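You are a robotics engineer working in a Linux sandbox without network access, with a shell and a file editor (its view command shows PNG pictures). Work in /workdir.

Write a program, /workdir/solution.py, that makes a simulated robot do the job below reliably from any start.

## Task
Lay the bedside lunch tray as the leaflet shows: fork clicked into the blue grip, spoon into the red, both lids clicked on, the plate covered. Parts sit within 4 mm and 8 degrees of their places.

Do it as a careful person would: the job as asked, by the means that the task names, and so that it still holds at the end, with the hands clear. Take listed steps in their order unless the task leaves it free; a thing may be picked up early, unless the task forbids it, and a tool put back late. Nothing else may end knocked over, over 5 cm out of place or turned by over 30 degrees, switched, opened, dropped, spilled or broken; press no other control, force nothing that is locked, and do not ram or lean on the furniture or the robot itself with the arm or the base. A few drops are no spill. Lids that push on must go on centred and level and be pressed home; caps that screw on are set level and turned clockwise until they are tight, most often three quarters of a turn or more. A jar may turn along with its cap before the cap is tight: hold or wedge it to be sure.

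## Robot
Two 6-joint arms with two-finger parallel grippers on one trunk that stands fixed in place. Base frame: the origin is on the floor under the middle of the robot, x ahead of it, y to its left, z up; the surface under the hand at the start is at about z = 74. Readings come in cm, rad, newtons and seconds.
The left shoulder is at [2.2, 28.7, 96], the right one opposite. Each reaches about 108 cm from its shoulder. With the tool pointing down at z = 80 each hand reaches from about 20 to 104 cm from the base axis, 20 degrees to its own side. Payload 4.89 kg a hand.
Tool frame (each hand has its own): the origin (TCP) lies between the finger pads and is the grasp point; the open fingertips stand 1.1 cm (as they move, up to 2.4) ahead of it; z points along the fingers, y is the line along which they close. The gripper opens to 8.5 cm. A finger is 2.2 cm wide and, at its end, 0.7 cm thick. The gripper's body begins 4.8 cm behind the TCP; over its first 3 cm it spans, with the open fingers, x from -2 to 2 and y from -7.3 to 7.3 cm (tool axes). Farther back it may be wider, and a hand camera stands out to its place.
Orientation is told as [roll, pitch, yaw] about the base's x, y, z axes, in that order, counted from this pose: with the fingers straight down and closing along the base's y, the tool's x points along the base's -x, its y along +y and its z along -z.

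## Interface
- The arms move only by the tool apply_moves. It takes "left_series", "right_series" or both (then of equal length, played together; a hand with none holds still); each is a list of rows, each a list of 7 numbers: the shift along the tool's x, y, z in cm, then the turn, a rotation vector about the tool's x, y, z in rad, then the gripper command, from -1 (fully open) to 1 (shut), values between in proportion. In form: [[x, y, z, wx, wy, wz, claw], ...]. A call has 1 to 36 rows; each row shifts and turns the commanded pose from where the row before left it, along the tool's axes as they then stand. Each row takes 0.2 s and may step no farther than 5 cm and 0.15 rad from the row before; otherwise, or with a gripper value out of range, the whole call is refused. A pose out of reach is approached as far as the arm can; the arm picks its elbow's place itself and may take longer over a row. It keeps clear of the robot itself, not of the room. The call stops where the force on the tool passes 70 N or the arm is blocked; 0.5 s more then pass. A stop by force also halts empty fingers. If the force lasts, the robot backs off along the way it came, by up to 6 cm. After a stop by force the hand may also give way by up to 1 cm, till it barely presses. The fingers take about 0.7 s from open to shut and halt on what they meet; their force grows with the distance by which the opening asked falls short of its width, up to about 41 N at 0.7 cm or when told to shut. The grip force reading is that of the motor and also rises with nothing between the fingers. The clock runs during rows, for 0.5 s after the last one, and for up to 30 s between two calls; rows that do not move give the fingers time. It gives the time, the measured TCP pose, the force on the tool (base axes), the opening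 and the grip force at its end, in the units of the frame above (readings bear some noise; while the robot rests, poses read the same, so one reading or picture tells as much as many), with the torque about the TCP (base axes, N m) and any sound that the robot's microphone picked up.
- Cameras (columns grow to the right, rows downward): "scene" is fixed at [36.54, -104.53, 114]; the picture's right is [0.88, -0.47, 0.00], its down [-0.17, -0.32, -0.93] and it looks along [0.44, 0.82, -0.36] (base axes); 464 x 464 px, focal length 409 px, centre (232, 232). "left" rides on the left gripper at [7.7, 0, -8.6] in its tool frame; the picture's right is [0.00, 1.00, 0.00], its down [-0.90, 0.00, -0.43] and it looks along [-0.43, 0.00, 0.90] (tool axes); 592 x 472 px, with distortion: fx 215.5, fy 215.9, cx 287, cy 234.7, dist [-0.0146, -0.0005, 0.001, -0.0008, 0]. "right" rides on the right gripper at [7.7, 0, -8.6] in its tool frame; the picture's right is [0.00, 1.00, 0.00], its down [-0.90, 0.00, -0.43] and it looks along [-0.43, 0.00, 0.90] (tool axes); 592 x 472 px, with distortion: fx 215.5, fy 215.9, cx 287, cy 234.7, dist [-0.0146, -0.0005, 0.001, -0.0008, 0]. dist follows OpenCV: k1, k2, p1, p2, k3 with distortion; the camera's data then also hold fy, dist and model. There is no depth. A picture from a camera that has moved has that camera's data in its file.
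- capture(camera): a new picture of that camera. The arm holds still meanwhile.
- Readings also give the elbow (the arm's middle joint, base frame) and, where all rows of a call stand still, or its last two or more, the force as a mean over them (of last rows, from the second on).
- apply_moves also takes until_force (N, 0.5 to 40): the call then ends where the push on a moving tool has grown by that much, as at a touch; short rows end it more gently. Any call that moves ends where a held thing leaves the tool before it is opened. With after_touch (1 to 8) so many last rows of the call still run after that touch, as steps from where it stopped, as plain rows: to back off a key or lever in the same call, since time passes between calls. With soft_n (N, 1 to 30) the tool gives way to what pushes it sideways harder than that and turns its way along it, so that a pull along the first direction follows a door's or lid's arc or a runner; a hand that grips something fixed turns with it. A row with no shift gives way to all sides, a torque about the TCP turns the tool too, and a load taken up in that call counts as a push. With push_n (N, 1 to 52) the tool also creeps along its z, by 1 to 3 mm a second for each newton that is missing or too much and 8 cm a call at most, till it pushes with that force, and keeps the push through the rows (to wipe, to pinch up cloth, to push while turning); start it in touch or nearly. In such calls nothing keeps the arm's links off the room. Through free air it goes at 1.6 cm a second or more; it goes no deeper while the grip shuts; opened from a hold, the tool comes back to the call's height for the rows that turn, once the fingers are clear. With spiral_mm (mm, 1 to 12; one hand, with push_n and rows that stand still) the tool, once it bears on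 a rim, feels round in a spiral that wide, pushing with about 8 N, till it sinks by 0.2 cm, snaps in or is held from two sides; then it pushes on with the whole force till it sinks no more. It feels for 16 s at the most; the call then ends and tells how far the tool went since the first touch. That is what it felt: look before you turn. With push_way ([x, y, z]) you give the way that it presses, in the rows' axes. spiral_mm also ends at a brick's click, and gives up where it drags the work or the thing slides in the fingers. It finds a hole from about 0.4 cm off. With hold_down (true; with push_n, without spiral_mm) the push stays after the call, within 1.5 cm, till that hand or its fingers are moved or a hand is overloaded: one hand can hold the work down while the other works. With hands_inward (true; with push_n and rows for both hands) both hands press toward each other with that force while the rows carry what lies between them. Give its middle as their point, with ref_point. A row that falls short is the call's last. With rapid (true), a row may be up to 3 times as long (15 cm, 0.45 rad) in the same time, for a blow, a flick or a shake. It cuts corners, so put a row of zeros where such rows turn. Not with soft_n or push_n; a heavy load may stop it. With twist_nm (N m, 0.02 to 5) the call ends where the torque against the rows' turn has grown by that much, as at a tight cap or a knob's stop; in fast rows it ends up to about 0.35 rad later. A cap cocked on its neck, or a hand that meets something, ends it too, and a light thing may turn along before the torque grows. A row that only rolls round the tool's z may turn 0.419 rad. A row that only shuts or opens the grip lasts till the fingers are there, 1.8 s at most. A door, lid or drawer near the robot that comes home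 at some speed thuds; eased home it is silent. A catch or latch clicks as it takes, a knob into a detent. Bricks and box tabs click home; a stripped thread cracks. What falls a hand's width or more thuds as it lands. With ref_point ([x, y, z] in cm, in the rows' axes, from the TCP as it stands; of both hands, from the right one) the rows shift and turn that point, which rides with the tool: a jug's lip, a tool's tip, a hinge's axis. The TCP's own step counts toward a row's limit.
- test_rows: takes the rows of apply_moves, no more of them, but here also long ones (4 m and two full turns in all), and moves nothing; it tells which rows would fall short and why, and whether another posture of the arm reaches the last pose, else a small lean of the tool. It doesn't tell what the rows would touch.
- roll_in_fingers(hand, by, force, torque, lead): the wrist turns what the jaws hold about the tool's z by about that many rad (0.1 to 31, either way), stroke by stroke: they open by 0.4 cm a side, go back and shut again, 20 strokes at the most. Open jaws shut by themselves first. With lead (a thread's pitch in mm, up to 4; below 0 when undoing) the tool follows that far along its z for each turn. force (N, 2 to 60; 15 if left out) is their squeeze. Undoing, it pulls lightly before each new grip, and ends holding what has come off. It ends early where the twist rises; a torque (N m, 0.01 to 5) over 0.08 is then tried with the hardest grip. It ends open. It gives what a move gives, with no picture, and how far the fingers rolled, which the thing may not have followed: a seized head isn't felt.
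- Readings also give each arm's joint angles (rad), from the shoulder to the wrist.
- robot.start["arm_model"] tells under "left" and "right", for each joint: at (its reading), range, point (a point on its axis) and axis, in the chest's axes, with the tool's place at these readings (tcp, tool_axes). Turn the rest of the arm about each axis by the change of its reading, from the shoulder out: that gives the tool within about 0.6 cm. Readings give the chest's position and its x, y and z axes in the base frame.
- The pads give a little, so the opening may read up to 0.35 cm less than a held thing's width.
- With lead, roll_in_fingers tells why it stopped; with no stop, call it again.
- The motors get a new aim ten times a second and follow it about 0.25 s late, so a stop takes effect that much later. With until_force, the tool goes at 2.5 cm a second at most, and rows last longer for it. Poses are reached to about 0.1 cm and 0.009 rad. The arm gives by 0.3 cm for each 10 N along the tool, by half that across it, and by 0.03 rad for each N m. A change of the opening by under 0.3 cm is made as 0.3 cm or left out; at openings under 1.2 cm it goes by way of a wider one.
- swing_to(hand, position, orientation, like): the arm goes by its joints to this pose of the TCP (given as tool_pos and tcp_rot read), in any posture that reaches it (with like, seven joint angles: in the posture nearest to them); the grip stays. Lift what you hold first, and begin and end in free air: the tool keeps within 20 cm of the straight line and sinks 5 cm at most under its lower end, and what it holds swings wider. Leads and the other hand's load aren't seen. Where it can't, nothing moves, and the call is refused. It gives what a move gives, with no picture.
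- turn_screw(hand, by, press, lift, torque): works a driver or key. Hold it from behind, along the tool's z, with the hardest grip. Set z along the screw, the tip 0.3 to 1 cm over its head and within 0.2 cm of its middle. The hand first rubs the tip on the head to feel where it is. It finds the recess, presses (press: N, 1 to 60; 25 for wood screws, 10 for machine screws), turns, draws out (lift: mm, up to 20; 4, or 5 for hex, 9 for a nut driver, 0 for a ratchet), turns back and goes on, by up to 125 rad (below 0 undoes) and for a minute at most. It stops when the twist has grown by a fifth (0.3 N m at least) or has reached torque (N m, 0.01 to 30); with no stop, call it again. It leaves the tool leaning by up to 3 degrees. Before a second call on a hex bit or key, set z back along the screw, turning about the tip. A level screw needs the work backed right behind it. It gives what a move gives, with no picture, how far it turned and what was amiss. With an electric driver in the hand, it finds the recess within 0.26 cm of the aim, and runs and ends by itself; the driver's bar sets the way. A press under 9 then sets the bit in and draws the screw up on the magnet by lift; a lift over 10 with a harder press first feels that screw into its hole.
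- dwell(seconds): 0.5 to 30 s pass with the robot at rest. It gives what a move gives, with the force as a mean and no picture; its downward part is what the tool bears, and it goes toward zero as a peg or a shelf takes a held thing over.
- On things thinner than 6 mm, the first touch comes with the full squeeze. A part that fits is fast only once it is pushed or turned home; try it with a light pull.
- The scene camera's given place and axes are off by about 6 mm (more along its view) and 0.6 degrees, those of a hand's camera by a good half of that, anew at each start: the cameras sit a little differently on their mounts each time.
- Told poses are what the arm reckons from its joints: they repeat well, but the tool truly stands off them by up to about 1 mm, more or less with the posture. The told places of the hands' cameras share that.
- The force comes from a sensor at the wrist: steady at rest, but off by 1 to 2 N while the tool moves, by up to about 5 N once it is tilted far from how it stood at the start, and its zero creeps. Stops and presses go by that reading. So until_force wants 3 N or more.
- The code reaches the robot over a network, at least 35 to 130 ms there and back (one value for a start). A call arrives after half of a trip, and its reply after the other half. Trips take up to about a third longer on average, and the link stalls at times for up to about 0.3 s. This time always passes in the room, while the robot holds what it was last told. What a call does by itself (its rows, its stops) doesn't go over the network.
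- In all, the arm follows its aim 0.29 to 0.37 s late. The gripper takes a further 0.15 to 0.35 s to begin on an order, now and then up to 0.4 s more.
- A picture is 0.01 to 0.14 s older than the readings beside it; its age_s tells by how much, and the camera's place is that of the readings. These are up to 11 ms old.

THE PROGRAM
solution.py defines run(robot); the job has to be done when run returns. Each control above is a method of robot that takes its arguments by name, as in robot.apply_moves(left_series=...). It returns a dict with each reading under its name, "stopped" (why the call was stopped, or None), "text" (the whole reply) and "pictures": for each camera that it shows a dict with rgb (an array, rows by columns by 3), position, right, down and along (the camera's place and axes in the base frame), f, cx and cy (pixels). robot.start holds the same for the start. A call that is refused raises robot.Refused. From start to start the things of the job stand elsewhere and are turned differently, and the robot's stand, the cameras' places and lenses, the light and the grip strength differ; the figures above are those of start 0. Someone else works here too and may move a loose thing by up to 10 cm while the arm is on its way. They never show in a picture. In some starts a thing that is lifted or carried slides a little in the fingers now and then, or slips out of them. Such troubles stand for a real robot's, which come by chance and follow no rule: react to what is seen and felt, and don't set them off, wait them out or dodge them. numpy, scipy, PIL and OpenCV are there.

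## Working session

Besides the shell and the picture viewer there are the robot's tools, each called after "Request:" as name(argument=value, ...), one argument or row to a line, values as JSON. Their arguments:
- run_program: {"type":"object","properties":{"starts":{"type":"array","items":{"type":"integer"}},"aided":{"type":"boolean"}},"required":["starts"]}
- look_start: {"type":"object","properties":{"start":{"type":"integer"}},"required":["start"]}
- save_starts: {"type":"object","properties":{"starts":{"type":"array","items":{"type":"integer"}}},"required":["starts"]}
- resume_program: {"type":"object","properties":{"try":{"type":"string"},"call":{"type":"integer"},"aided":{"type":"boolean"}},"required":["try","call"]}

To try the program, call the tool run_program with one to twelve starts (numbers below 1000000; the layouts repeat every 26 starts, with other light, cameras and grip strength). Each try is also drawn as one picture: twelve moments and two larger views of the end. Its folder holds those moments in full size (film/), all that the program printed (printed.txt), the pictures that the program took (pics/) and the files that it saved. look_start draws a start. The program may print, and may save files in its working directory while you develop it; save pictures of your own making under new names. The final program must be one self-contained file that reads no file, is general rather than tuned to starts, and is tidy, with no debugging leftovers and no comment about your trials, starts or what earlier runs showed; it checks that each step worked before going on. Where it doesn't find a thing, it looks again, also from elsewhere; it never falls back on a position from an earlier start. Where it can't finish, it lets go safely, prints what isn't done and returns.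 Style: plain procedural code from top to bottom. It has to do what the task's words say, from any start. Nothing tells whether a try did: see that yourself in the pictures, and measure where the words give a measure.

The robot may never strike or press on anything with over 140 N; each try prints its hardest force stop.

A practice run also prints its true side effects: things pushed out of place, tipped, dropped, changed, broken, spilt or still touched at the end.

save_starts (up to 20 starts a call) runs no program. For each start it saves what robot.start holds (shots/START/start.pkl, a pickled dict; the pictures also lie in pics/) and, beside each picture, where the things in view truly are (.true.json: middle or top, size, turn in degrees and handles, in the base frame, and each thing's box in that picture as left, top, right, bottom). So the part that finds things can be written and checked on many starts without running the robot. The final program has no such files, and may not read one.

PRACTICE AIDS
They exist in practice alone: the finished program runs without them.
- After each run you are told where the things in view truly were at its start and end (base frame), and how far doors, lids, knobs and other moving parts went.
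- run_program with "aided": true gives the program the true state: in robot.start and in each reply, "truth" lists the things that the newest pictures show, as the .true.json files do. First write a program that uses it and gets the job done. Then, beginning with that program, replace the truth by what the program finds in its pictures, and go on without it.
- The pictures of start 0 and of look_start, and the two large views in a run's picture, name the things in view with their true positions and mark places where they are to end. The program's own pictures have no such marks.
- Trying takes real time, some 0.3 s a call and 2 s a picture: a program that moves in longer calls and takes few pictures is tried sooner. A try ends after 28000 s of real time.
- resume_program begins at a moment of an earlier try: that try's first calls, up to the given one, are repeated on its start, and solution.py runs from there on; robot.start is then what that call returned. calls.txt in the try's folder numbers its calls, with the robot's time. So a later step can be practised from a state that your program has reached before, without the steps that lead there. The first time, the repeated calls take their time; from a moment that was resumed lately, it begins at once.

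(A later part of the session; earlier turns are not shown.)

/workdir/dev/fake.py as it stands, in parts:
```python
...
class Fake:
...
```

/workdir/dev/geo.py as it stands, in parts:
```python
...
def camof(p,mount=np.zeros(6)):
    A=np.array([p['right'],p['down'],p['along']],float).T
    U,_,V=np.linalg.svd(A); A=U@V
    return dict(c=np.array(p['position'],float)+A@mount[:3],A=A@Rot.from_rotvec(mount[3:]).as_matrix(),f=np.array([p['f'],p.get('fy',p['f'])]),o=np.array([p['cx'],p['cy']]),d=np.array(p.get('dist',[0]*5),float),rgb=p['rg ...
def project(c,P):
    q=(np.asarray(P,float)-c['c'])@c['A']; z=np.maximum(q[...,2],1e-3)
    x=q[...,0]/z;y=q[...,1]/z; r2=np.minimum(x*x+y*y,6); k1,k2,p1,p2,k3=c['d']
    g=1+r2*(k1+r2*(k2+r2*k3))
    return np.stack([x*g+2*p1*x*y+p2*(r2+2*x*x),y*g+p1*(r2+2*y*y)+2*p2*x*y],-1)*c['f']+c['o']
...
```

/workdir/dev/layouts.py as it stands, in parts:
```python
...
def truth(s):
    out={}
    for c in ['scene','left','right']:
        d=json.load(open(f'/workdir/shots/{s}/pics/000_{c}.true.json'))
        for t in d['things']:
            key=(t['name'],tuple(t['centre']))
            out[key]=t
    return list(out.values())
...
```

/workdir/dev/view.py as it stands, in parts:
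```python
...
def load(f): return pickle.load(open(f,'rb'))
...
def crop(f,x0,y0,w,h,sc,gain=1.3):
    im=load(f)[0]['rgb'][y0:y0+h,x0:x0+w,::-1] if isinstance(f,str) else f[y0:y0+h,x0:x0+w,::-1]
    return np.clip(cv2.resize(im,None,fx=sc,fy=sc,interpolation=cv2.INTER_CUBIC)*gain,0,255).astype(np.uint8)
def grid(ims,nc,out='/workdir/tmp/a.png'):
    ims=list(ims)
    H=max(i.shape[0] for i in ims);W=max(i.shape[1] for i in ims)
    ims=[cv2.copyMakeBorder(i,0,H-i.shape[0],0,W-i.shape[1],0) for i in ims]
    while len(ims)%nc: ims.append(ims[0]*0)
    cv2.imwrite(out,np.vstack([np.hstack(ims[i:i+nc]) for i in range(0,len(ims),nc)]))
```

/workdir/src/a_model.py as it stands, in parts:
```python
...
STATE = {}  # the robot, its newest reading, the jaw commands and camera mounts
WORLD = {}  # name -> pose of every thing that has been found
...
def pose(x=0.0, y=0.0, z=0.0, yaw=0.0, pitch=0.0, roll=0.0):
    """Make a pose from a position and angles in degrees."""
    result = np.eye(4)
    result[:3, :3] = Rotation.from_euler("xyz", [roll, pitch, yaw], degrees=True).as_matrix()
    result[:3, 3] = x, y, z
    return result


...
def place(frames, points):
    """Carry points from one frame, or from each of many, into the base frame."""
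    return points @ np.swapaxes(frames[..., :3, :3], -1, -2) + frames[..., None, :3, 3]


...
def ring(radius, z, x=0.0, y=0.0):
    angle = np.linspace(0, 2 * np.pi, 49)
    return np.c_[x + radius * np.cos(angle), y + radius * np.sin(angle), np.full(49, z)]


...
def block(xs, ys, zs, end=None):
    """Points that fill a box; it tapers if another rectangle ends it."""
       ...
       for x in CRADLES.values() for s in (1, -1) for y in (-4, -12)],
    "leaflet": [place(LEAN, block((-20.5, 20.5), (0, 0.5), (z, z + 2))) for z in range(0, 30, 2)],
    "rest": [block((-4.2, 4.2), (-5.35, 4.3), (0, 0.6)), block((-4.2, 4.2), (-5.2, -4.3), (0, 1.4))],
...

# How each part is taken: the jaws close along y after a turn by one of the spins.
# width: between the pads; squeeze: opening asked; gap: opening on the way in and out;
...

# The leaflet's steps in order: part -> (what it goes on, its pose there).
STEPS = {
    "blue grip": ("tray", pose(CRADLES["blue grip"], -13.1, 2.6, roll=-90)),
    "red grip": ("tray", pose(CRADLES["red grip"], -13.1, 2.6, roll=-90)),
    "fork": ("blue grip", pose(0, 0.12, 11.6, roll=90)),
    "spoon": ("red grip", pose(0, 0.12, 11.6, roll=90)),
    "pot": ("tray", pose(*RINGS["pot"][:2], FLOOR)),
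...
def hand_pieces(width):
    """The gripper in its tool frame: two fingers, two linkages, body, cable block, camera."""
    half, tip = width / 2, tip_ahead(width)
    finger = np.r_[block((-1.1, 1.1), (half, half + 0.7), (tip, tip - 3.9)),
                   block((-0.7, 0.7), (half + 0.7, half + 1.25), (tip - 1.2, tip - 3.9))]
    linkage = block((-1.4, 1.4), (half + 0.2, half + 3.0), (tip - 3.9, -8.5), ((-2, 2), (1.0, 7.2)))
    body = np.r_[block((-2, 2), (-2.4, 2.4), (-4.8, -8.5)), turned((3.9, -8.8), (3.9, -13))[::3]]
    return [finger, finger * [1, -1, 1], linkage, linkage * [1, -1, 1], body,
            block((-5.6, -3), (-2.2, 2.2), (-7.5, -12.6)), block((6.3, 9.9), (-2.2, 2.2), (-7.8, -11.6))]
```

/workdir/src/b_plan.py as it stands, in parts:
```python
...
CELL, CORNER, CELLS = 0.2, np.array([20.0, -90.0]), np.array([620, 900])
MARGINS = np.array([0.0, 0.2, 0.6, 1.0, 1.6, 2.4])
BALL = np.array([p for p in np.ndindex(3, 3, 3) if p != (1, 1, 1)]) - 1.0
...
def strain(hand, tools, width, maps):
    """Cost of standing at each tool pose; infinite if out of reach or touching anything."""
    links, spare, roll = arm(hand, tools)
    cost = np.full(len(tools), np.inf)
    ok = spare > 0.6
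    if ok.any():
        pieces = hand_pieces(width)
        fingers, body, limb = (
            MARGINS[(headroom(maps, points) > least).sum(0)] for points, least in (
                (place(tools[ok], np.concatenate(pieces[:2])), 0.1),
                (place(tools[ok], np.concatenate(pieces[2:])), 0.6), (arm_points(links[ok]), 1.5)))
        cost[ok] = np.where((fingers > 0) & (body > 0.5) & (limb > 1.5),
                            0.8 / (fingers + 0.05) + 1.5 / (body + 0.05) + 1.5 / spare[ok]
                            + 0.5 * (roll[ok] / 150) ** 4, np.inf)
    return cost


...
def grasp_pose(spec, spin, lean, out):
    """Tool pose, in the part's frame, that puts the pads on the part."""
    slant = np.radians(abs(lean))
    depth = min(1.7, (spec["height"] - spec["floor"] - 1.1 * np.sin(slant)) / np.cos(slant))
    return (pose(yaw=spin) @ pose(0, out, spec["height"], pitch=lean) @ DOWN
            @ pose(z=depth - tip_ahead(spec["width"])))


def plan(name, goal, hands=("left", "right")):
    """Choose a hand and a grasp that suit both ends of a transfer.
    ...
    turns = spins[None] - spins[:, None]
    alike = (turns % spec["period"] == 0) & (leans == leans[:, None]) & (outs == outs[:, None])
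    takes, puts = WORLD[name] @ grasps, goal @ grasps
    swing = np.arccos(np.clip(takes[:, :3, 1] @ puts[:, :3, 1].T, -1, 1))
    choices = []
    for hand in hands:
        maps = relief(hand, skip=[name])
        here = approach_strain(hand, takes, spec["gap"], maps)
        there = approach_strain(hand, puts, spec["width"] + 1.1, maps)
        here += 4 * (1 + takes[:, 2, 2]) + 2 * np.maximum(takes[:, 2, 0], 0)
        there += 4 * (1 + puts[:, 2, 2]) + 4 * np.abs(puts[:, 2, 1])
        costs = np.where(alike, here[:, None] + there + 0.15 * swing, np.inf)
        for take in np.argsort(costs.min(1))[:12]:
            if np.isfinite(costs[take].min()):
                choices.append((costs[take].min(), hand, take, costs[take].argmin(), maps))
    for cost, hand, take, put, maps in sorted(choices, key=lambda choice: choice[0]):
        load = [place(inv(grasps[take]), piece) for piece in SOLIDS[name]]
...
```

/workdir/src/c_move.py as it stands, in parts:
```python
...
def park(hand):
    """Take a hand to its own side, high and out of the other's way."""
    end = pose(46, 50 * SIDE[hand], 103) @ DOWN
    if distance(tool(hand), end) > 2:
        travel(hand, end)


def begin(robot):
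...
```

```bash
cd /workdir; cat > dev/tw.py <<'E'
"""truth -> my frames"""
import numpy as np, pickle, glob
from scipy.spatial.transform import Rotation as Rot
def _p(x,y,z,yaw):
    T=np.eye(4); T[:3,:3]=Rot.from_euler('z',yaw,degrees=True).as_matrix(); T[:3,3]=x,y,z; return T
NAMES={'bedside tray':'tray','lipped plate':'plate','plate cover':'cover','pea soup bowl':'bowl','soup bowl lid':'bowl lid','two-handled holder':'holder','peach dessert pot':'pot','tablet cup':'cup','feeding beaker':'beaker','diet card':'card','spout lid':'spout lid','card stand':'stand','cutlery rest':'rest','short fork':'fork','short spoon':'spoon','leaflet':'leaflet','weighted grip':'grip'}
def world_of(things):
    W={}; grips=[]
    for t in things:
        n=NAMES.get(t['name']); x,y,z=t['centre']; f=t['foot_top_z'][0]
        if n is None: continue
        if n=='grip': grips.append(_p(x,y,f,0))
        elif n=='rest': W[n]=_p(x,y,f,t['yaw']-90)
        elif n=='fork': W[n]=_p(x,y,75.4,t['yaw']+180)@_p(0,-.3,0,0)
        elif n=='spoon': W[n]=_p(x,y,75.4,t['yaw']+180)
        elif n=='leaflet': W[n]=_p(x,y,74,t['yaw'])@_p(0,-15*np.sin(np.radians(27)),0,0)
        else: W[n]=_p(x,y,f,t['yaw'])
    if len(grips)==2: W['blue grip'],W['red grip']=grips
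    if 'card' in W and 'stand' not in W: W['stand']=W['card']@_p(0,0,-.8,0)
    return W
def snaps(folder): return [pickle.load(open(f,'rb')) for f in sorted(glob.glob(folder+'/snap*.pkl'))]
def layout(folder):
    S=snaps(folder); seen={}
    for s in sorted(S,key=lambda s:-sum(t['name']=='weighted grip' for t in s[1])):
        for t in s[1]: seen.setdefault((t['name'],tuple(t['centre'])),t)
    return world_of(seen.values()),list(seen.values())
E
cat > dev/plantest.py <<'E'
import sys,time; sys.path[:0]=['/workdir','/workdir/dev']
import numpy as np, fake, tw, glob
from layouts import truth
src=''.join(open(f'/workdir/src/{n}.py').read() for n in('a_model','b_plan','c_move'))
exec(src)
for s in map(int,sys.argv[1:]):
    f=fake.Fake(s); begin(f); park('left'); park('right')
    fs=glob.glob(f'/workdir/runs/0[12]?_start{s}/snap_001_survey.pkl')
    W=tw.layout(fs[0].rsplit('/',1)[0])[0] if fs else tw.world_of(truth(s))
    if 'leaflet' not in W: W['leaflet']=pose(W['tray'][0,3]+31,W['tray'][1,3],74,-90)
    WORLD.update(W); out=[]; t=time.time()
    for name,(base,local) in STEPS.items():
        goal=WORLD[base]@local
        if name in('fork','spoon'): goal=WORLD['tray']@STEPS[base][1]@local
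        p=plan(name,goal)
        if p is None: out.append(name.upper()+' NONE'); WORLD[name]=goal; continue
        c,h,o,put=STATE['debug']
        out.append(f"{name[:4]} {h[0]}{o[1]:.0f}:{c}"); WORLD[name]=goal@p[2] if 'grip' not in name else goal
    print(s,' '.join(out),round(time.time()-t))
E
python3 - <<'E'
import sys; sys.path[:0]=['dev']
import tw
for s in range(12):
    W,T=tw.layout(f'runs/019_start{s}')
    print(s,[(t['name'],t['centre'],t['yaw'],t['size'],t['tilt'],t['foot_top_z']) for t in T if t['name'] in('leaflet',) or t['name'] not in tw.NAMES],(W['leaflet'][:2,3]-W['tray'][:2,3]).round(1) if 'leaflet' in W else '')
E
python3 dev/plantest.py $(seq 0 12) > tmp/p1.txt & python3 dev/plantest.py $(seq 13 25) > tmp/p2.txt; wait; cat tmp/p1.txt tmp/p2.txt
```

```text
0 [('leaflet', [112.9, -15.0, 87.3], -90.0, [42.0, 19.3, 26.5], 0, [74.0, 100.5])] [32.4 -1.8]
1 [('leaflet', [106.8, -3.9, 87.3], -90.0, [42.0, 19.3, 26.5], 0, [74.0, 100.5])] [33.6 -5.1]
2 [('leaflet', [112.9, 5.0, 87.3], -90.0, [42.0, 19.3, 26.5], 0, [74.0, 100.5])] [31.4  1.5]
3 [] 
4 [('leaflet', [107.7, -8.6, 87.3], -89.0, [42.0, 19.3, 26.5], 0, [74.0, 100.5])] [32.   1.1]
5 [('leaflet', [117.0, -18.4, 87.3], -87.0, [42.0, 19.3, 26.5], 0, [74.0, 100.5])] [30.7 -8.8]
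6 [('leaflet', [112.9, -5.0, 87.3], -90.0, [42.0, 19.3, 26.5], 0, [74.0, 100.5])] [33.3  0.3]
7 [('leaflet', [106.7, -16.5, 87.3], -90.0, [42.0, 19.3, 26.5], 0, [74.0, 100.5])] [30.6 -0.4]
8 [('leaflet', [107.9, -10.0, 87.3], -90.0, [42.0, 19.3, 26.5], 0, [74.0, 100.5])] [32.3  0.2]
9 [('leaflet', [101.3, 4.9, 87.3], -87.0, [42.0, 19.3, 26.5], 0, [74.0, 100.5])] [29.3  5.1]
10 [] 
11 [('leaflet', [113.3, 0.0, 87.3], -91.0, [42.0, 19.3, 26.5], 0, [74.0, 100.5])] [30.8 -0.3]
0 BLUE GRIP NONE RED GRIP NONE fork r0:6.0 spoo r0:5.9 pot r-40:6.0 cup l-10:3.7 card l-40:5.4 plat l0:2.8 cove l-10:3.2 bowl r0:3.0 bowl r-20:3.8 hold r0:3.1 beak r0:3.0 spou r0:4.0 2
1 blue l-50:6.8 RED GRIP NONE fork r0:6.2 spoo r0:6.1 pot r-10:3.4 cup r-10:3.3 card l-10:3.4 plat l0:2.8 cove l-10:3.3 bowl r0:2.9 bowl r0:2.8 hold r0:3.1 beak r0:2.8 spou r0:3.8 3
2 blue l-50:6.6 RED GRIP NONE fork r0:7.1 spoo r0:7.9 pot r0:2.9 cup r-20:4.2 card l-20:5.2 plat l0:3.3 cove l-10:3.2 bowl r-20:4.1 bowl r-20:3.9 hold r-20:4.5 beak r-10:3.1 spou r-10:3.9 3
3 BLUE GRIP NONE RED GRIP NONE fork r0:6.2 spoo r0:6.0 pot r-10:3.2 cup r-10:3.4 card r-30:4.8 plat l0:3.4 cove l-10:3.2 bowl r-30:4.2 bowl r0:3.0 hold r0:3.2 beak r0:3.0 spou r0:4.1 2
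4 blue r-50:5.4 RED GRIP NONE fork r0:6.0 spoo r0:5.9 pot r-10:3.3 cup r-10:3.3 card l-10:3.5 plat l0:3.0 cove l0:2.9 bowl r0:2.8 bowl r-20:3.9 hold r0:3.1 beak r0:2.9 spou r0:3.9 3
5 BLUE GRIP NONE RED GRIP NONE fork r0:6.3 spoo r0:6.1 pot r-20:4.1 cup l-20:3.8 card l-30:4.5 plat l0:2.8 cove l-10:3.2 bowl r0:3.1 bowl r-10:3.0 hold r0:3.2 beak r-20:3.9 spou r0:4.3 2
6 BLUE GRIP NONE RED GRIP NONE fork r0:6.2 spoo r0:6.0 pot r-20:3.6 cup r-10:3.5 card l-30:4.8 plat l0:3.0 cove l-10:3.1 bowl r-10:3.1 bowl r0:2.9 hold r0:3.1 beak r-20:3.8 spou r0:4.1 2
7 blue r-50:6.1 RED GRIP NONE fork r0:6.1 spoo r0:5.9 pot r0:2.9 cup r-10:3.4 card r-10:3.5 plat l0:3.4 cove l-10:3.1 bowl r-10:3.1 bowl r-10:3.2 hold r0:3.0 beak r0:2.9 spou r0:3.9 3
8 blue r-50:5.6 RED GRIP NONE fork r0:6.1 spoo r0:5.9 pot r-10:3.1 cup r-20:3.8 card l-10:3.4 plat l0:2.8 cove l-10:3.0 bowl r0:3.0 bowl r-10:3.2 hold r0:3.0 beak r0:2.8 spou r0:3.9 3
9 blue l-50:5.5 RED GRIP NONE fork r0:6.1 spoo r0:5.9 pot r-10:3.3 cup r0:2.9 card l-10:3.3 plat l0:3.0 cove l0:2.8 bowl r0:2.8 bowl r0:2.8 hold r0:3.2 beak r-10:3.0 spou r0:3.8 3
10 BLUE GRIP NONE RED GRIP NONE fork r0:6.1 spoo r0:6.0 pot r0:3.2 cup r-20:4.1 card l-30:4.6 plat l0:2.8 cove l-10:3.1 bowl r-20:4.0 bowl r-10:3.2 hold r0:3.1 beak r-10:3.1 spou r0:4.0 2
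11 BLUE GRIP NONE RED GRIP NONE fork r0:6.3 spoo r0:7.9 pot r-20:3.6 cup r-30:4.7 card l-20:4.0 plat l0:3.4 cove l-10:3.1 bowl r0:2.9 bowl r-20:3.6 hold r0:3.1 beak r0:3.0 spou r0:4.3 3
12 blue l-50:5.7 RED GRIP NONE fork r0:6.1 spoo r0:5.9 pot r-10:3.0 cup r0:3.0 card l-10:3.2 plat l0:2.8 cove l0:2.8 bowl r0:2.9 bowl r0:2.8 hold r0:3.0 beak r0:2.8 spou r0:4.3 3
13 BLUE GRIP NONE RED GRIP NONE fork r0:6.1 spoo r0:6.2 pot r-10:3.2 cup r-10:3.3 card l-20:3.9 plat l0:2.8 cove l-10:3.0 bowl r0:2.8 bowl r-10:3.2 hold r0:3.2 beak r0:2.8 spou r0:3.8 3
14 blue l50:6.9 RED GRIP NONE fork r0:6.9 spoo r0:6.7 pot l-10:3.1 cup r0:3.2 card l0:4.1 plat l0:3.0 cove l0:3.0 bowl r-10:3.1 bowl r-10:3.1 hold r0:3.1 beak r0:2.8 spou r0:3.8 3
15 BLUE GRIP NONE RED GRIP NONE fork r0:6.2 spoo r0:6.0 pot r-10:3.2 cup r-20:4.3 card r-30:5.1 plat l0:2.9 cove l-10:3.3 bowl r-20:3.7 bowl r-30:4.1 hold r0:3.2 beak r-10:3.0 spou r-10:4.4 2
16 blue l-50:5.7 RED GRIP NONE fork r0:6.2 spoo r0:6.0 pot r-20:3.6 cup l-20:4.0 card l-10:3.6 plat l0:3.3 cove l0:3.0 bowl r0:2.8 bowl r-10:3.3 hold r0:3.1 beak r-10:3.2 spou r0:4.1 2
17 blue l-50:5.4 RED GRIP NONE fork r0:6.1 spoo r0:5.9 pot r-10:3.2 cup l0:3.3 card l0:3.2 plat l0:2.7 cove l0:2.9 bowl r0:2.9 bowl r0:2.8 hold r0:3.0 beak r0:2.8 spou r0:4.0 3
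18 blue l-50:6.0 RED GRIP NONE fork r0:6.2 spoo r0:6.1 pot r-20:3.6 cup r-10:3.3 card l-10:3.3 plat l0:2.8 cove l0:2.9 bowl r0:2.9 bowl r0:2.9 hold r0:3.1 beak r0:2.9 spou r0:4.2 3
19 blue l-50:5.5 RED GRIP NONE fork r0:6.2 spoo r0:6.1 pot r-10:3.3 cup l-10:3.1 card l-10:3.3 plat l0:2.8 cove l0:2.8 bowl r0:2.8 bowl r-10:3.0 hold r0:3.0 beak r0:2.9 spou r0:3.8 3
20 blue l-50:5.8 RED GRIP NONE fork r0:6.5 spoo r0:6.3 pot r-20:3.7 cup r-20:4.5 card l-10:3.7 plat l0:3.3 cove l-10:3.1 bowl r0:2.9 bowl r-10:3.3 hold r0:3.1 beak r0:3.0 spou r-10:5.1 3
21 BLUE GRIP NONE RED GRIP NONE fork r0:6.1 spoo r0:6.0 pot r-10:3.2 cup r-10:3.8 card l-30:4.5 plat l0:2.8 cove l0:3.0 bowl r-20:3.7 bowl r0:2.8 hold r0:3.1 beak r-20:3.5 spou r0:3.9 2
22 blue l-50:5.6 RED GRIP NONE fork r0:6.2 spoo r0:6.3 pot r-10:3.1 cup l-10:3.5 card l-10:3.3 plat l0:2.8 cove l0:3.0 bowl r0:2.9 bowl r-10:3.1 hold r0:3.1 beak r0:2.9 spou r0:4.4 3
23 blue l-50:5.5 RED GRIP NONE fork r0:6.2 spoo r0:6.0 pot l-10:3.3 cup r-10:3.7 card l-10:3.3 plat l0:3.0 cove l0:2.9 bowl r0:2.9 bowl r0:2.9 hold r-20:4.5 beak r0:2.9 spou r0:4.1 3
24 blue l-50:5.7 RED GRIP NONE fork r0:6.2 spoo r0:6.0 pot r-20:3.7 cup r0:3.1 card l-20:3.7 plat l0:2.8 cove l-10:3.1 bowl r0:3.0 bowl r-20:3.7 hold r-10:3.2 beak r0:2.9 spou r0:3.9 3
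25 blue r-50:7.3 RED GRIP NONE fork r0:6.0 spoo r0:5.9 pot r-20:3.6 cup r-10:3.2 card r-20:3.7 plat l0:3.3 cove l-10:3.0 bowl r0:2.8 bowl r0:2.8 hold r0:3.0 beak r-10:3.3 spou r0:3.9 3
```

```bash
cd /workdir; python3 - <<'E'
import re
s=open('src/a_model.py').read()
a=s.index('# How each part is taken'); b=s.index("# The leaflet's steps")
s=s[:a]+'''# How each part is taken; the jaws close along y after a turn by one of the spins.
# width: between the pads; squeeze: opening asked; gap: opening on the way in;
# out, height: where the pads meet the part; depth: how far the tips reach past that;
# floor: lowest height for a fingertip; lean: most tilt of the tool against the part;
# period: turn that leaves the part looking the same.
ALL_ROUND = range(0, 360, 10)
GRASP_KEYS = "width", "squeeze", "gap", "out", "height", "depth", "floor", "lean", "period", "spins"
GRASPS = {name: dict(zip(GRASP_KEYS, row)) for name, row in {
    "blue grip": (2.8, 0.0, 4.6, 0.0, 5.2, 0.8, 0.0, 110, 10, ALL_ROUND),
    "red grip": (2.8, 0.0, 4.6, 0.0, 5.2, 0.8, 0.0, 110, 10, ALL_ROUND),
    "fork": (1.0, 0.0, 3.0, 0.0, 0.1, 0.55, -0.6, 10, 360, (90,)),
    "spoon": (1.0, 0.0, 3.0, 0.0, 0.1, 0.55, -0.6, 10, 360, (90,)),
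    "pot": (5.05, 4.7, 7.0, 0.0, 4.0, 2.0, 1.6, 50, 10, ALL_ROUND),
    "cup": (3.85, 3.5, 5.8, 0.0, 2.7, 1.5, 1.0, 50, 10, ALL_ROUND),
    "card": (6.0, 5.65, 7.6, 0.0, 3.5, 1.3, 1.7, 50, 360, (90, 270)),
    "plate": (0.5, 0.0, 2.4, 8.1, 2.6, 1.4, 1.2, 20, 360, ALL_ROUND),
    "cover": (2.9, 0.0, 5.2, 0.0, 5.1, 1.6, 3.4, 40, 10, ALL_ROUND),
    "bowl": (0.45, 0.0, 2.4, 4.0, 4.3, 1.3, 3.0, 40, 10, ALL_ROUND),
    "bowl lid": (2.5, 0.0, 4.8, 0.0, 2.7, 1.3, 1.35, 50, 10, ALL_ROUND),
    "holder": (5.8, 0.0, 7.6, 0.0, 3.6, 1.4, 1.6, 50, 180, (0, 180)),
    "beaker": (4.9, 0.0, 6.8, 0.0, 7.6, 1.5, 5.4, 50, 10, ALL_ROUND),
    "spout lid": (5.6, 0.0, 7.4, 0.0, 1.0, 0.75, 0.25, 20, 360, ALL_ROUND),
}.items()}

'''+s[b:]
s=s.replace('(tip - 3.9, -8.5), ((-2, 2), (1.0, 7.2)))','(tip - 4.15, -8.5), ((-2, 2), (1.0, 7.2)))').replace('(tip, tip - 3.9)','(tip, tip - 4.15)').replace('(tip - 1.2, tip - 3.9)','(tip - 1.2, tip - 4.15)')
s=s.replace('block((6.3, 9.9), (-2.2, 2.2), (-7.8, -11.6))]','block((6.3, 8.4), (-2.2, 2.2), (-7.8, -11.6), ((4.0, 10.2), (-2.2, 2.2)))]')
s=s.replace('block((-20.5, 20.5), (0, 0.5)','block((-21, 21), (0, 0.5)')
open('src/a_model.py','w').write(s)
s=open('src/b_plan.py').read()
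s=s.replace('''    slant = np.radians(abs(lean))
    depth = min(1.7, (spec["height"] - spec["floor"] - 1.1 * np.sin(slant)) / np.cos(slant))
''','''    slant = np.radians(min(abs(lean), 80))
    depth = min(spec["depth"], (spec["height"] - spec["floor"] - 1.1 * np.sin(slant)) / np.cos(slant))
''').replace('pieces[2:])), 0.6)','pieces[2:])), 0.35)').replace('ok = spare > 0.6','ok = (spare > 0.6) & (tools[:, 2, 2] < -0.4)').replace('spec["width"] + 1.1','spec["width"] + 0.9')
open('src/b_plan.py','w').write(s)
s=open('dev/plantest.py').read()
s=s.replace('''        if p is None: out''','''        if p is None and 'grip' in name:
            g=goal@pose(z=10,roll=180); p=plan(name,g)
            if p: c,h,o,put=STATE['debug']; out.append(f"[{h[0]}{o[1]:.0f}:{c}]"); WORLD[name]=g; p=plan(name,goal)
        if p is None: out''').replace("round(time.time()-t))","round(time.time()-t)) if 0 else print(s,' '.join(o for o in out if o[:3] in('blu','red','for') or o[0]=='[' or 'NONE' in o),round(time.time()-t))")
open('dev/plantest.py','w').write(s)
E
python3 dev/plantest.py $(seq 0 12) > tmp/p1.txt & python3 dev/plantest.py $(seq 13 25) > tmp/p2.txt; wait; cat tmp/p1.txt tmp/p2.txt
```

```text
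0 blue r-50:7.1 red  r-60:9.1 fork r0:6.0 3
1 blue l-50:6.6 [l-50:9.7] RED GRIP NONE fork r0:6.2 4
2 blue l-50:6.6 red  l-50:10.0 fork r0:7.1 3
3 blue l-60:6.7 [l-60:10.0] red  l-90:11.1 fork r0:6.2 4
4 blue r-50:5.4 [l-60:9.9] red  l-90:10.1 fork r0:6.0 4
5 blue r-50:7.6 red  r-60:8.7 fork r0:6.3 3
6 blue l-60:6.0 RED GRIP NONE fork r0:6.2 4
7 blue r-50:6.0 red  r-50:9.8 fork r0:6.1 4
8 blue r-50:5.6 [l-50:9.7] red  l80:11.2 fork r0:6.1 4
9 blue l-50:5.6 red  l-60:9.2 fork r0:6.1 4
10 [l-50:6.3] blue l90:4.3 red  r-60:9.3 fork r0:6.1 4
11 blue l-60:7.7 [l-60:9.2] red  l-90:9.9 fork r0:6.3 4
12 blue l-50:5.5 red  l-60:9.2 fork r0:6.1 4
13 blue l-60:6.1 red  r-50:9.7 fork r0:6.1 4
14 blue l-50:6.8 [l-50:9.2] red  l-80:11.4 fork r0:6.9 4
15 blue r-60:5.9 red  r-50:9.8 fork r0:6.2 3
16 blue l-50:5.7 red  l-60:9.2 fork r0:6.2 4
17 blue l-50:5.4 red  l-60:9.1 fork r0:6.1 4
18 blue l-60:5.7 [l-50:9.7] RED GRIP NONE fork r0:6.2 4
19 blue l-50:5.5 red  l-60:9.2 fork r0:6.2 4
20 blue l-60:5.6 red  l-60:8.6 fork r0:6.5 4
21 blue l-60:7.4 red  r-60:8.5 fork r0:6.1 3
22 blue l-50:5.5 red  l-60:9.2 fork r0:6.2 4
23 blue l-50:5.5 red  l-60:9.1 fork r0:6.2 4
24 blue l-60:5.7 red  r-50:9.6 fork r0:6.2 4
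25 blue r-50:6.2 [l-60:9.1] red  l-90:10.2 fork r0:6.0 4
```

```bash
cd /workdir; sed -i 's/(2.8, 0.0, 4.6,/(2.8, 0.0, 3.9,/; s/(half + 0.7, half + 1.25)/(half + 0.7, half + 1.15)/' src/a_model.py; sed -i 's/MARGINS = np.array(\[0.0, 0.2,/MARGINS = np.array([0.0, 0.05, 0.2,/; s/0.8 \/ (fingers + 0.05)/0.8 \/ (fingers + 0.1)/; s/spec\["width"\] + 0.9/spec["width"] + 0.8/' src/b_plan.py
python3 dev/plantest.py $(seq 0 12) > tmp/p1.txt & python3 dev/plantest.py $(seq 13 25) > tmp/p2.txt; wait; paste tmp/p1.txt tmp/p2.txt
```

```text
0 blue r-50:7.0 red  r-60:7.9 fork r0:5.5 3	13 blue l-60:6.1 red  r-50:9.1 fork r0:5.6 4
1 blue l-50:6.5 red  l-60:7.8 fork r0:5.7 4	14 blue l-50:6.7 red  l-60:9.1 fork r0:6.4 4
2 blue l-50:6.5 red  l-50:9.5 fork r0:6.6 4	15 blue r-60:5.9 red  r-50:9.2 fork r0:5.6 3
3 blue l-60:6.7 [l-60:8.7] red  l-90:8.9 fork r0:5.6 4	16 blue l-50:5.6 red  l-60:7.8 fork r0:5.7 4
4 blue r-50:5.4 [l-60:8.5] red  l-90:8.7 fork r0:5.5 4	17 blue l-50:5.4 red  l-60:8.6 fork r0:5.5 4
5 blue r-50:7.9 red  r-60:8.2 fork r0:5.7 3	18 blue l-60:5.6 red  l-60:8.0 fork r0:5.7 4
6 blue l-60:5.9 [l-50:9.2] red  l-90:9.9 fork r0:5.7 4	19 blue l-50:5.5 red  l-60:8.7 fork r0:5.7 4
7 blue r-50:5.9 red  r-50:9.2 fork r0:5.5 3	20 blue l-60:5.6 red  l-60:8.1 fork r0:6.0 3
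8 blue r-50:5.5 red  r-50:9.8 fork r0:5.5 4	21 blue l-60:7.4 red  r-60:8.0 fork r0:5.6 4
9 blue l-50:5.5 red  l-60:7.7 fork r0:5.5 4	22 blue l-50:5.5 red  l-60:7.8 fork r0:5.6 4
10 [l-50:6.3] blue l90:4.5 red  r-60:8.0 fork r0:5.6 4	23 blue l-50:5.5 red  l-60:7.8 fork r0:5.6 4
11 blue l-60:7.6 [l-60:8.7] red  l-90:8.8 fork r0:5.8 4	24 blue l-60:5.7 red  l-60:8.0 fork r0:5.6 4
12 blue l-50:5.4 red  l-60:7.8 fork r0:5.5 4	25 blue r-50:6.2 [l-60:8.6] red  l-90:8.7 fork r0:5.5 4
```

```bash
cd /workdir; python3 - <<'E'
import sys; sys.path.insert(0,'dev')
from view import *
ims=[]
for s,idx in((3,(0,1,2,4,6,7)),(10,(1,2,5,8,9,12))):
    fs=sorted(glob.glob(f'runs/019_start{s}/snap*.pkl'))
    for i in idx:
        im=crop(fs[i],0,0,592,340,1.0,1.0); cv2.putText(im,f'{s}:{i}',(5,15),0,0.5,(0,0,255)); ims.append(im)
grid(ims,3)
E
```

```text
(no output)
```

View /workdir/tmp/a.png

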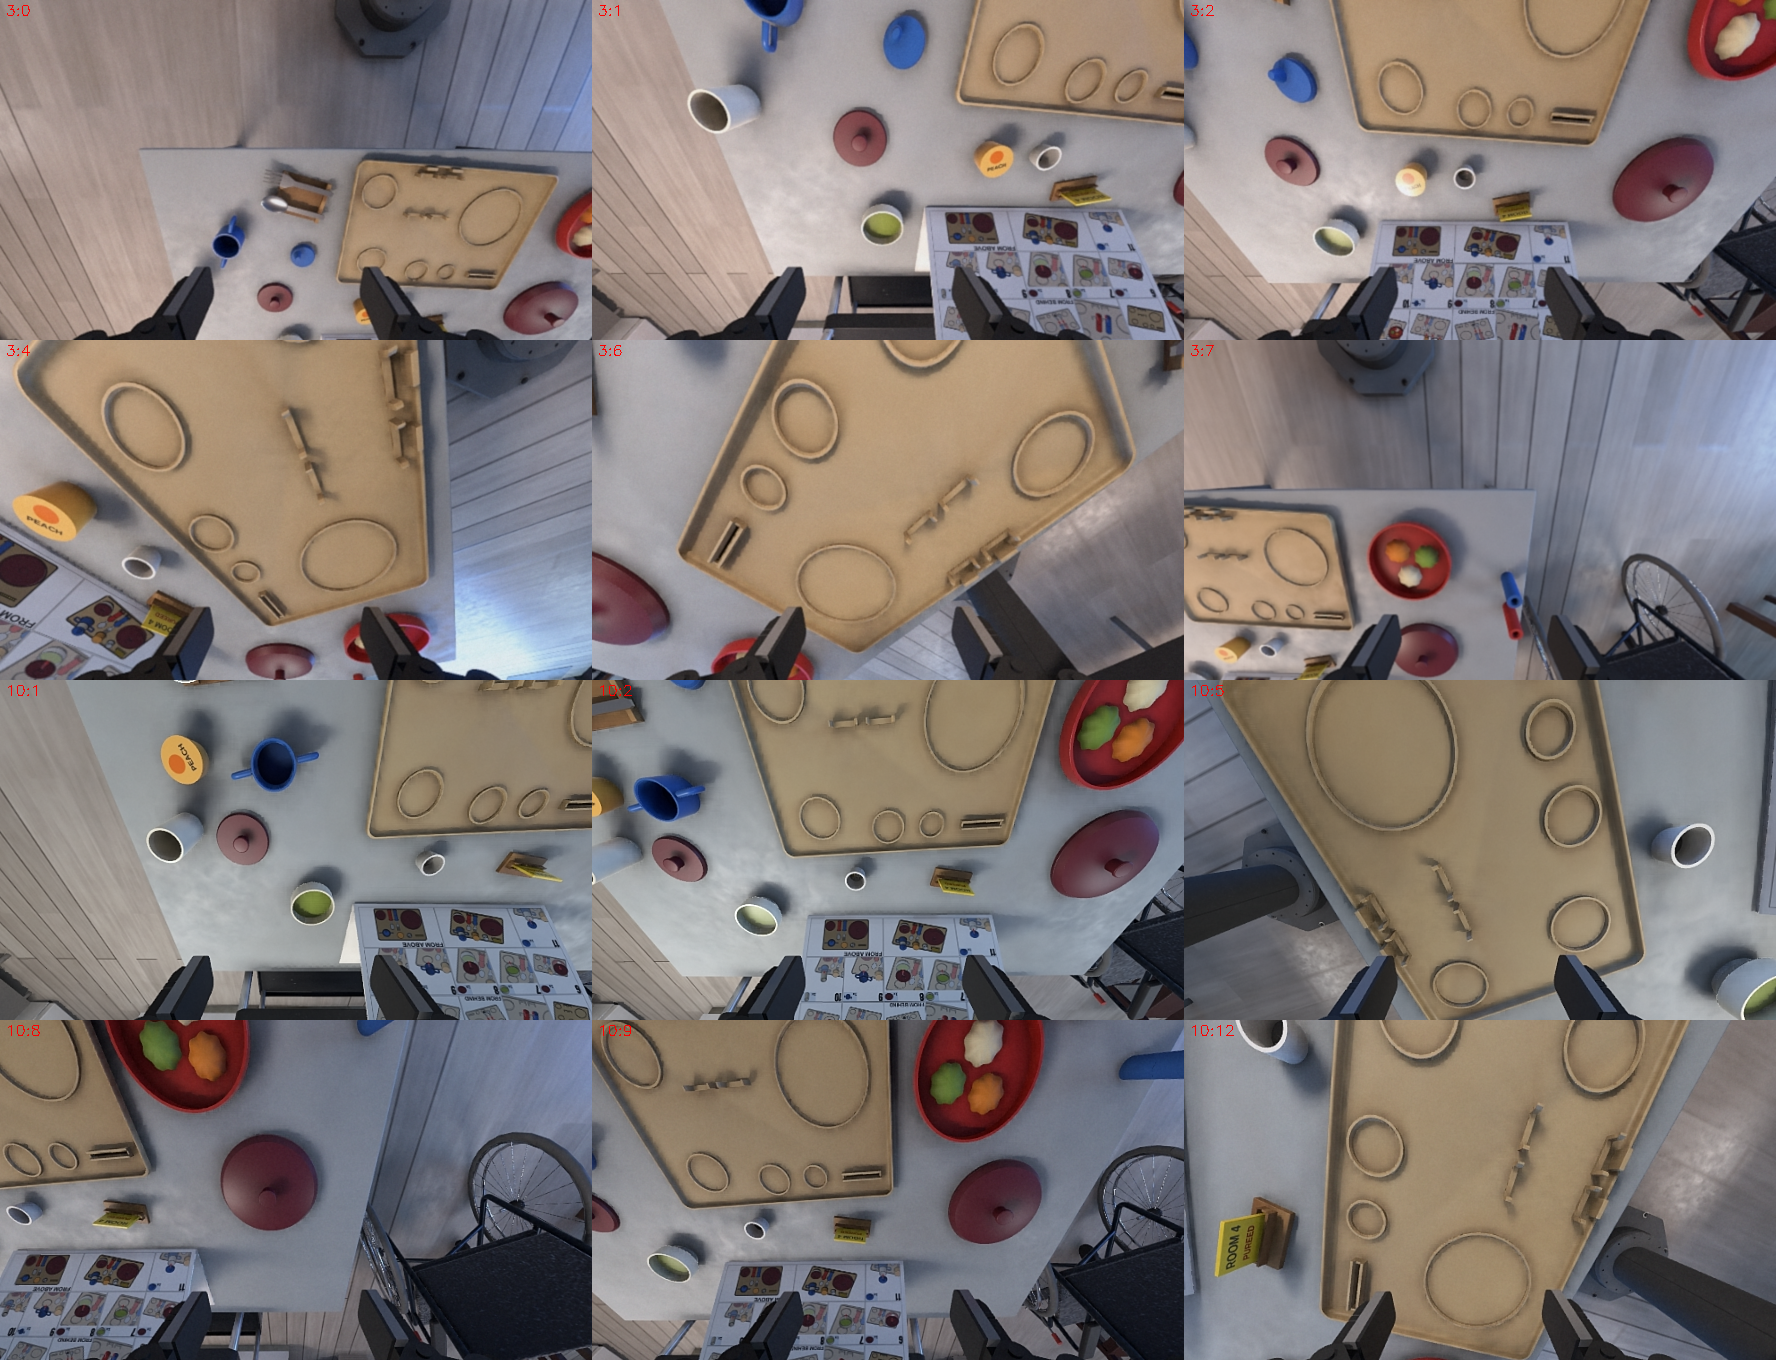

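```bash
cd /workdir; cat > dev/colstat.py <<'E'
import sys; sys.path[:0]=['/workdir/dev']
import tw, geo, fit0
exec(open('/workdir/src/a_model.py').read())
PR={'tray':block((-16,16),(0,4),(.7,.7))[::9],'plate':ring(7,2)[::6],'cover':ring(5,2.4)[::6],'bowl':ring(1.5,3.3)[::6],'bowl lid':ring(2.8,1.1)[::6],'holder':ring(1.6,3)[::6],
'beaker':ring(1,3)[::6],'spout lid':ring(1.6,1.3)[::6],'pot':ring(1.5,3)[::6],'cup':ring(.7,1.5)[::6],'card':block((-2,2),(0,0.01),(2,4.5))[::3],'stand':block((-3,3),(-1.5,1.5),(.6,.6))[::3],'rest':block((-.5,.5),(-3,3),(.6,.6))[::3],
'blue grip':block((0,.01),(0,.01),(2,8))[::3],'red grip':block((0,.01),(0,.01),(2,8))[::3]}
acc={}
for s in range(12):
    W,_=tw.layout(f'/workdir/runs/019_start{s}')
    for p,t,l,h in tw.snaps(f'/workdir/runs/019_start{s}'):
        c=geo.camof(p); hsv=cv2.cvtColor(cv2.GaussianBlur(p['rgb'],(0,0),1).astype(np.float32)/255,cv2.COLOR_RGB2HSV)
        items=[(n,place(W[n],P)) for n,P in PR.items() if n in W]
        for k,nm in enumerate(('white','orange','green')):
            a=np.radians((260,140,20)[k]); items.append(('m'+nm,place(W['plate'],ring(.7,2,3.2*np.cos(a),3.2*np.sin(a))[::12])))
        items.append(('table',np.array([[W['tray'][0,3]+x,W['tray'][1,3]+y,74] for x,y in((17,0),(17,20),(17,-20),(-10,23),(-12,-23))])))
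        for n,P in items:
            uv=geo.project(c,P).round().astype(int); ok=(uv[:,0]>5)&(uv[:,0]<585)&(uv[:,1]>5)&(uv[:,1]<255)&((P-c['c'])@c['A'][:,2]>5)
            if ok.all():
                v=hsv[uv[:,1],uv[:,0]]; v[:,0]=(v[:,0]+60)%360-60; v=np.median(v,0)
                if 'grip' in n: n='blue grip' if 150<v[0]<290 else 'red grip'
                acc.setdefault(n,[]).append(v)
np.set_printoptions(suppress=True,linewidth=200)
for n,v in acc.items():
    q=np.percentile(v,[2,15,50,85,98],axis=0); print(f'{n:10s}',len(v),'H',q[:,0].round(),'S',q[:,1].round(2),'V',q[:,2].round(2))
E
python3 dev/colstat.py
```

```text
spout lid  36 H [219. 220. 222. 223. 226.] S [0.44 0.53 0.6  0.68 0.74] V [0.5  0.52 0.6  0.7  0.77]
rest       31 H [23. 24. 25. 28. 29.] S [0.36 0.39 0.45 0.49 0.51] V [0.34 0.39 0.47 0.55 0.56]
morange    47 H [21. 24. 25. 26. 27.] S [0.66 0.68 0.71 0.74 0.77] V [0.52 0.59 0.67 0.75 0.84]
mgreen     47 H [72. 74. 81. 85. 88.] S [0.44 0.46 0.48 0.52 0.54] V [0.36 0.41 0.47 0.55 0.59]
bowl       37 H [41. 55. 66. 72. 75.] S [0.11 0.19 0.36 0.55 0.58] V [0.43 0.48 0.56 0.75 0.86]
bowl lid   30 H [-20. -14.  -4.  -0.   4.] S [0.18 0.22 0.31 0.39 0.53] V [0.38 0.41 0.52 0.61 0.68]
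holder     30 H [221. 224. 228. 229. 231.] S [0.71 0.76 0.85 0.92 0.96] V [0.09 0.1  0.15 0.34 0.49]
beaker     28 H [ 29.  41. 220. 228. 244.] S [0.06 0.11 0.17 0.22 0.27] V [0.25 0.55 0.63 0.69 0.78]
pot        49 H [28. 31. 33. 36. 60.] S [0.02 0.24 0.58 0.63 0.7 ] V [0.52 0.73 0.85 0.98 1.  ]
card       54 H [36. 43. 49. 55. 59.] S [0.39 0.5  0.63 0.67 0.7 ] V [0.31 0.36 0.43 0.54 0.63]
stand      70 H [24. 26. 30. 38. 46.] S [0.27 0.41 0.51 0.6  0.64] V [0.19 0.24 0.3  0.39 0.48]
tray       47 H [28. 29. 31. 36. 37.] S [0.21 0.25 0.3  0.35 0.38] V [0.5  0.55 0.62 0.71 0.79]
cover      34 H [-28. -24. -18. -12.  -5.] S [0.3  0.38 0.46 0.51 0.55] V [0.28 0.31 0.35 0.42 0.46]
cup        69 H [-12.   8.  38. 234. 257.] S [0.02 0.05 0.1  0.17 0.24] V [0.17 0.22 0.44 0.59 0.68]
plate      28 H [-4. -3. -1.  1.  2.] S [0.63 0.72 0.74 0.76 0.83] V [0.26 0.29 0.35 0.41 0.46]
blue grip  26 H [219. 219. 220. 222. 223.] S [0.67 0.7  0.72 0.75 0.82] V [0.34 0.42 0.46 0.61 0.65]
red grip   28 H [-9. -3.  0.  2.  2.] S [0.63 0.7  0.74 0.76 0.78] V [0.29 0.4  0.47 0.57 0.62]
mwhite     42 H [27. 33. 37. 44. 48.] S [0.07 0.11 0.16 0.23 0.26] V [0.57 0.63 0.72 0.8  0.89]
```

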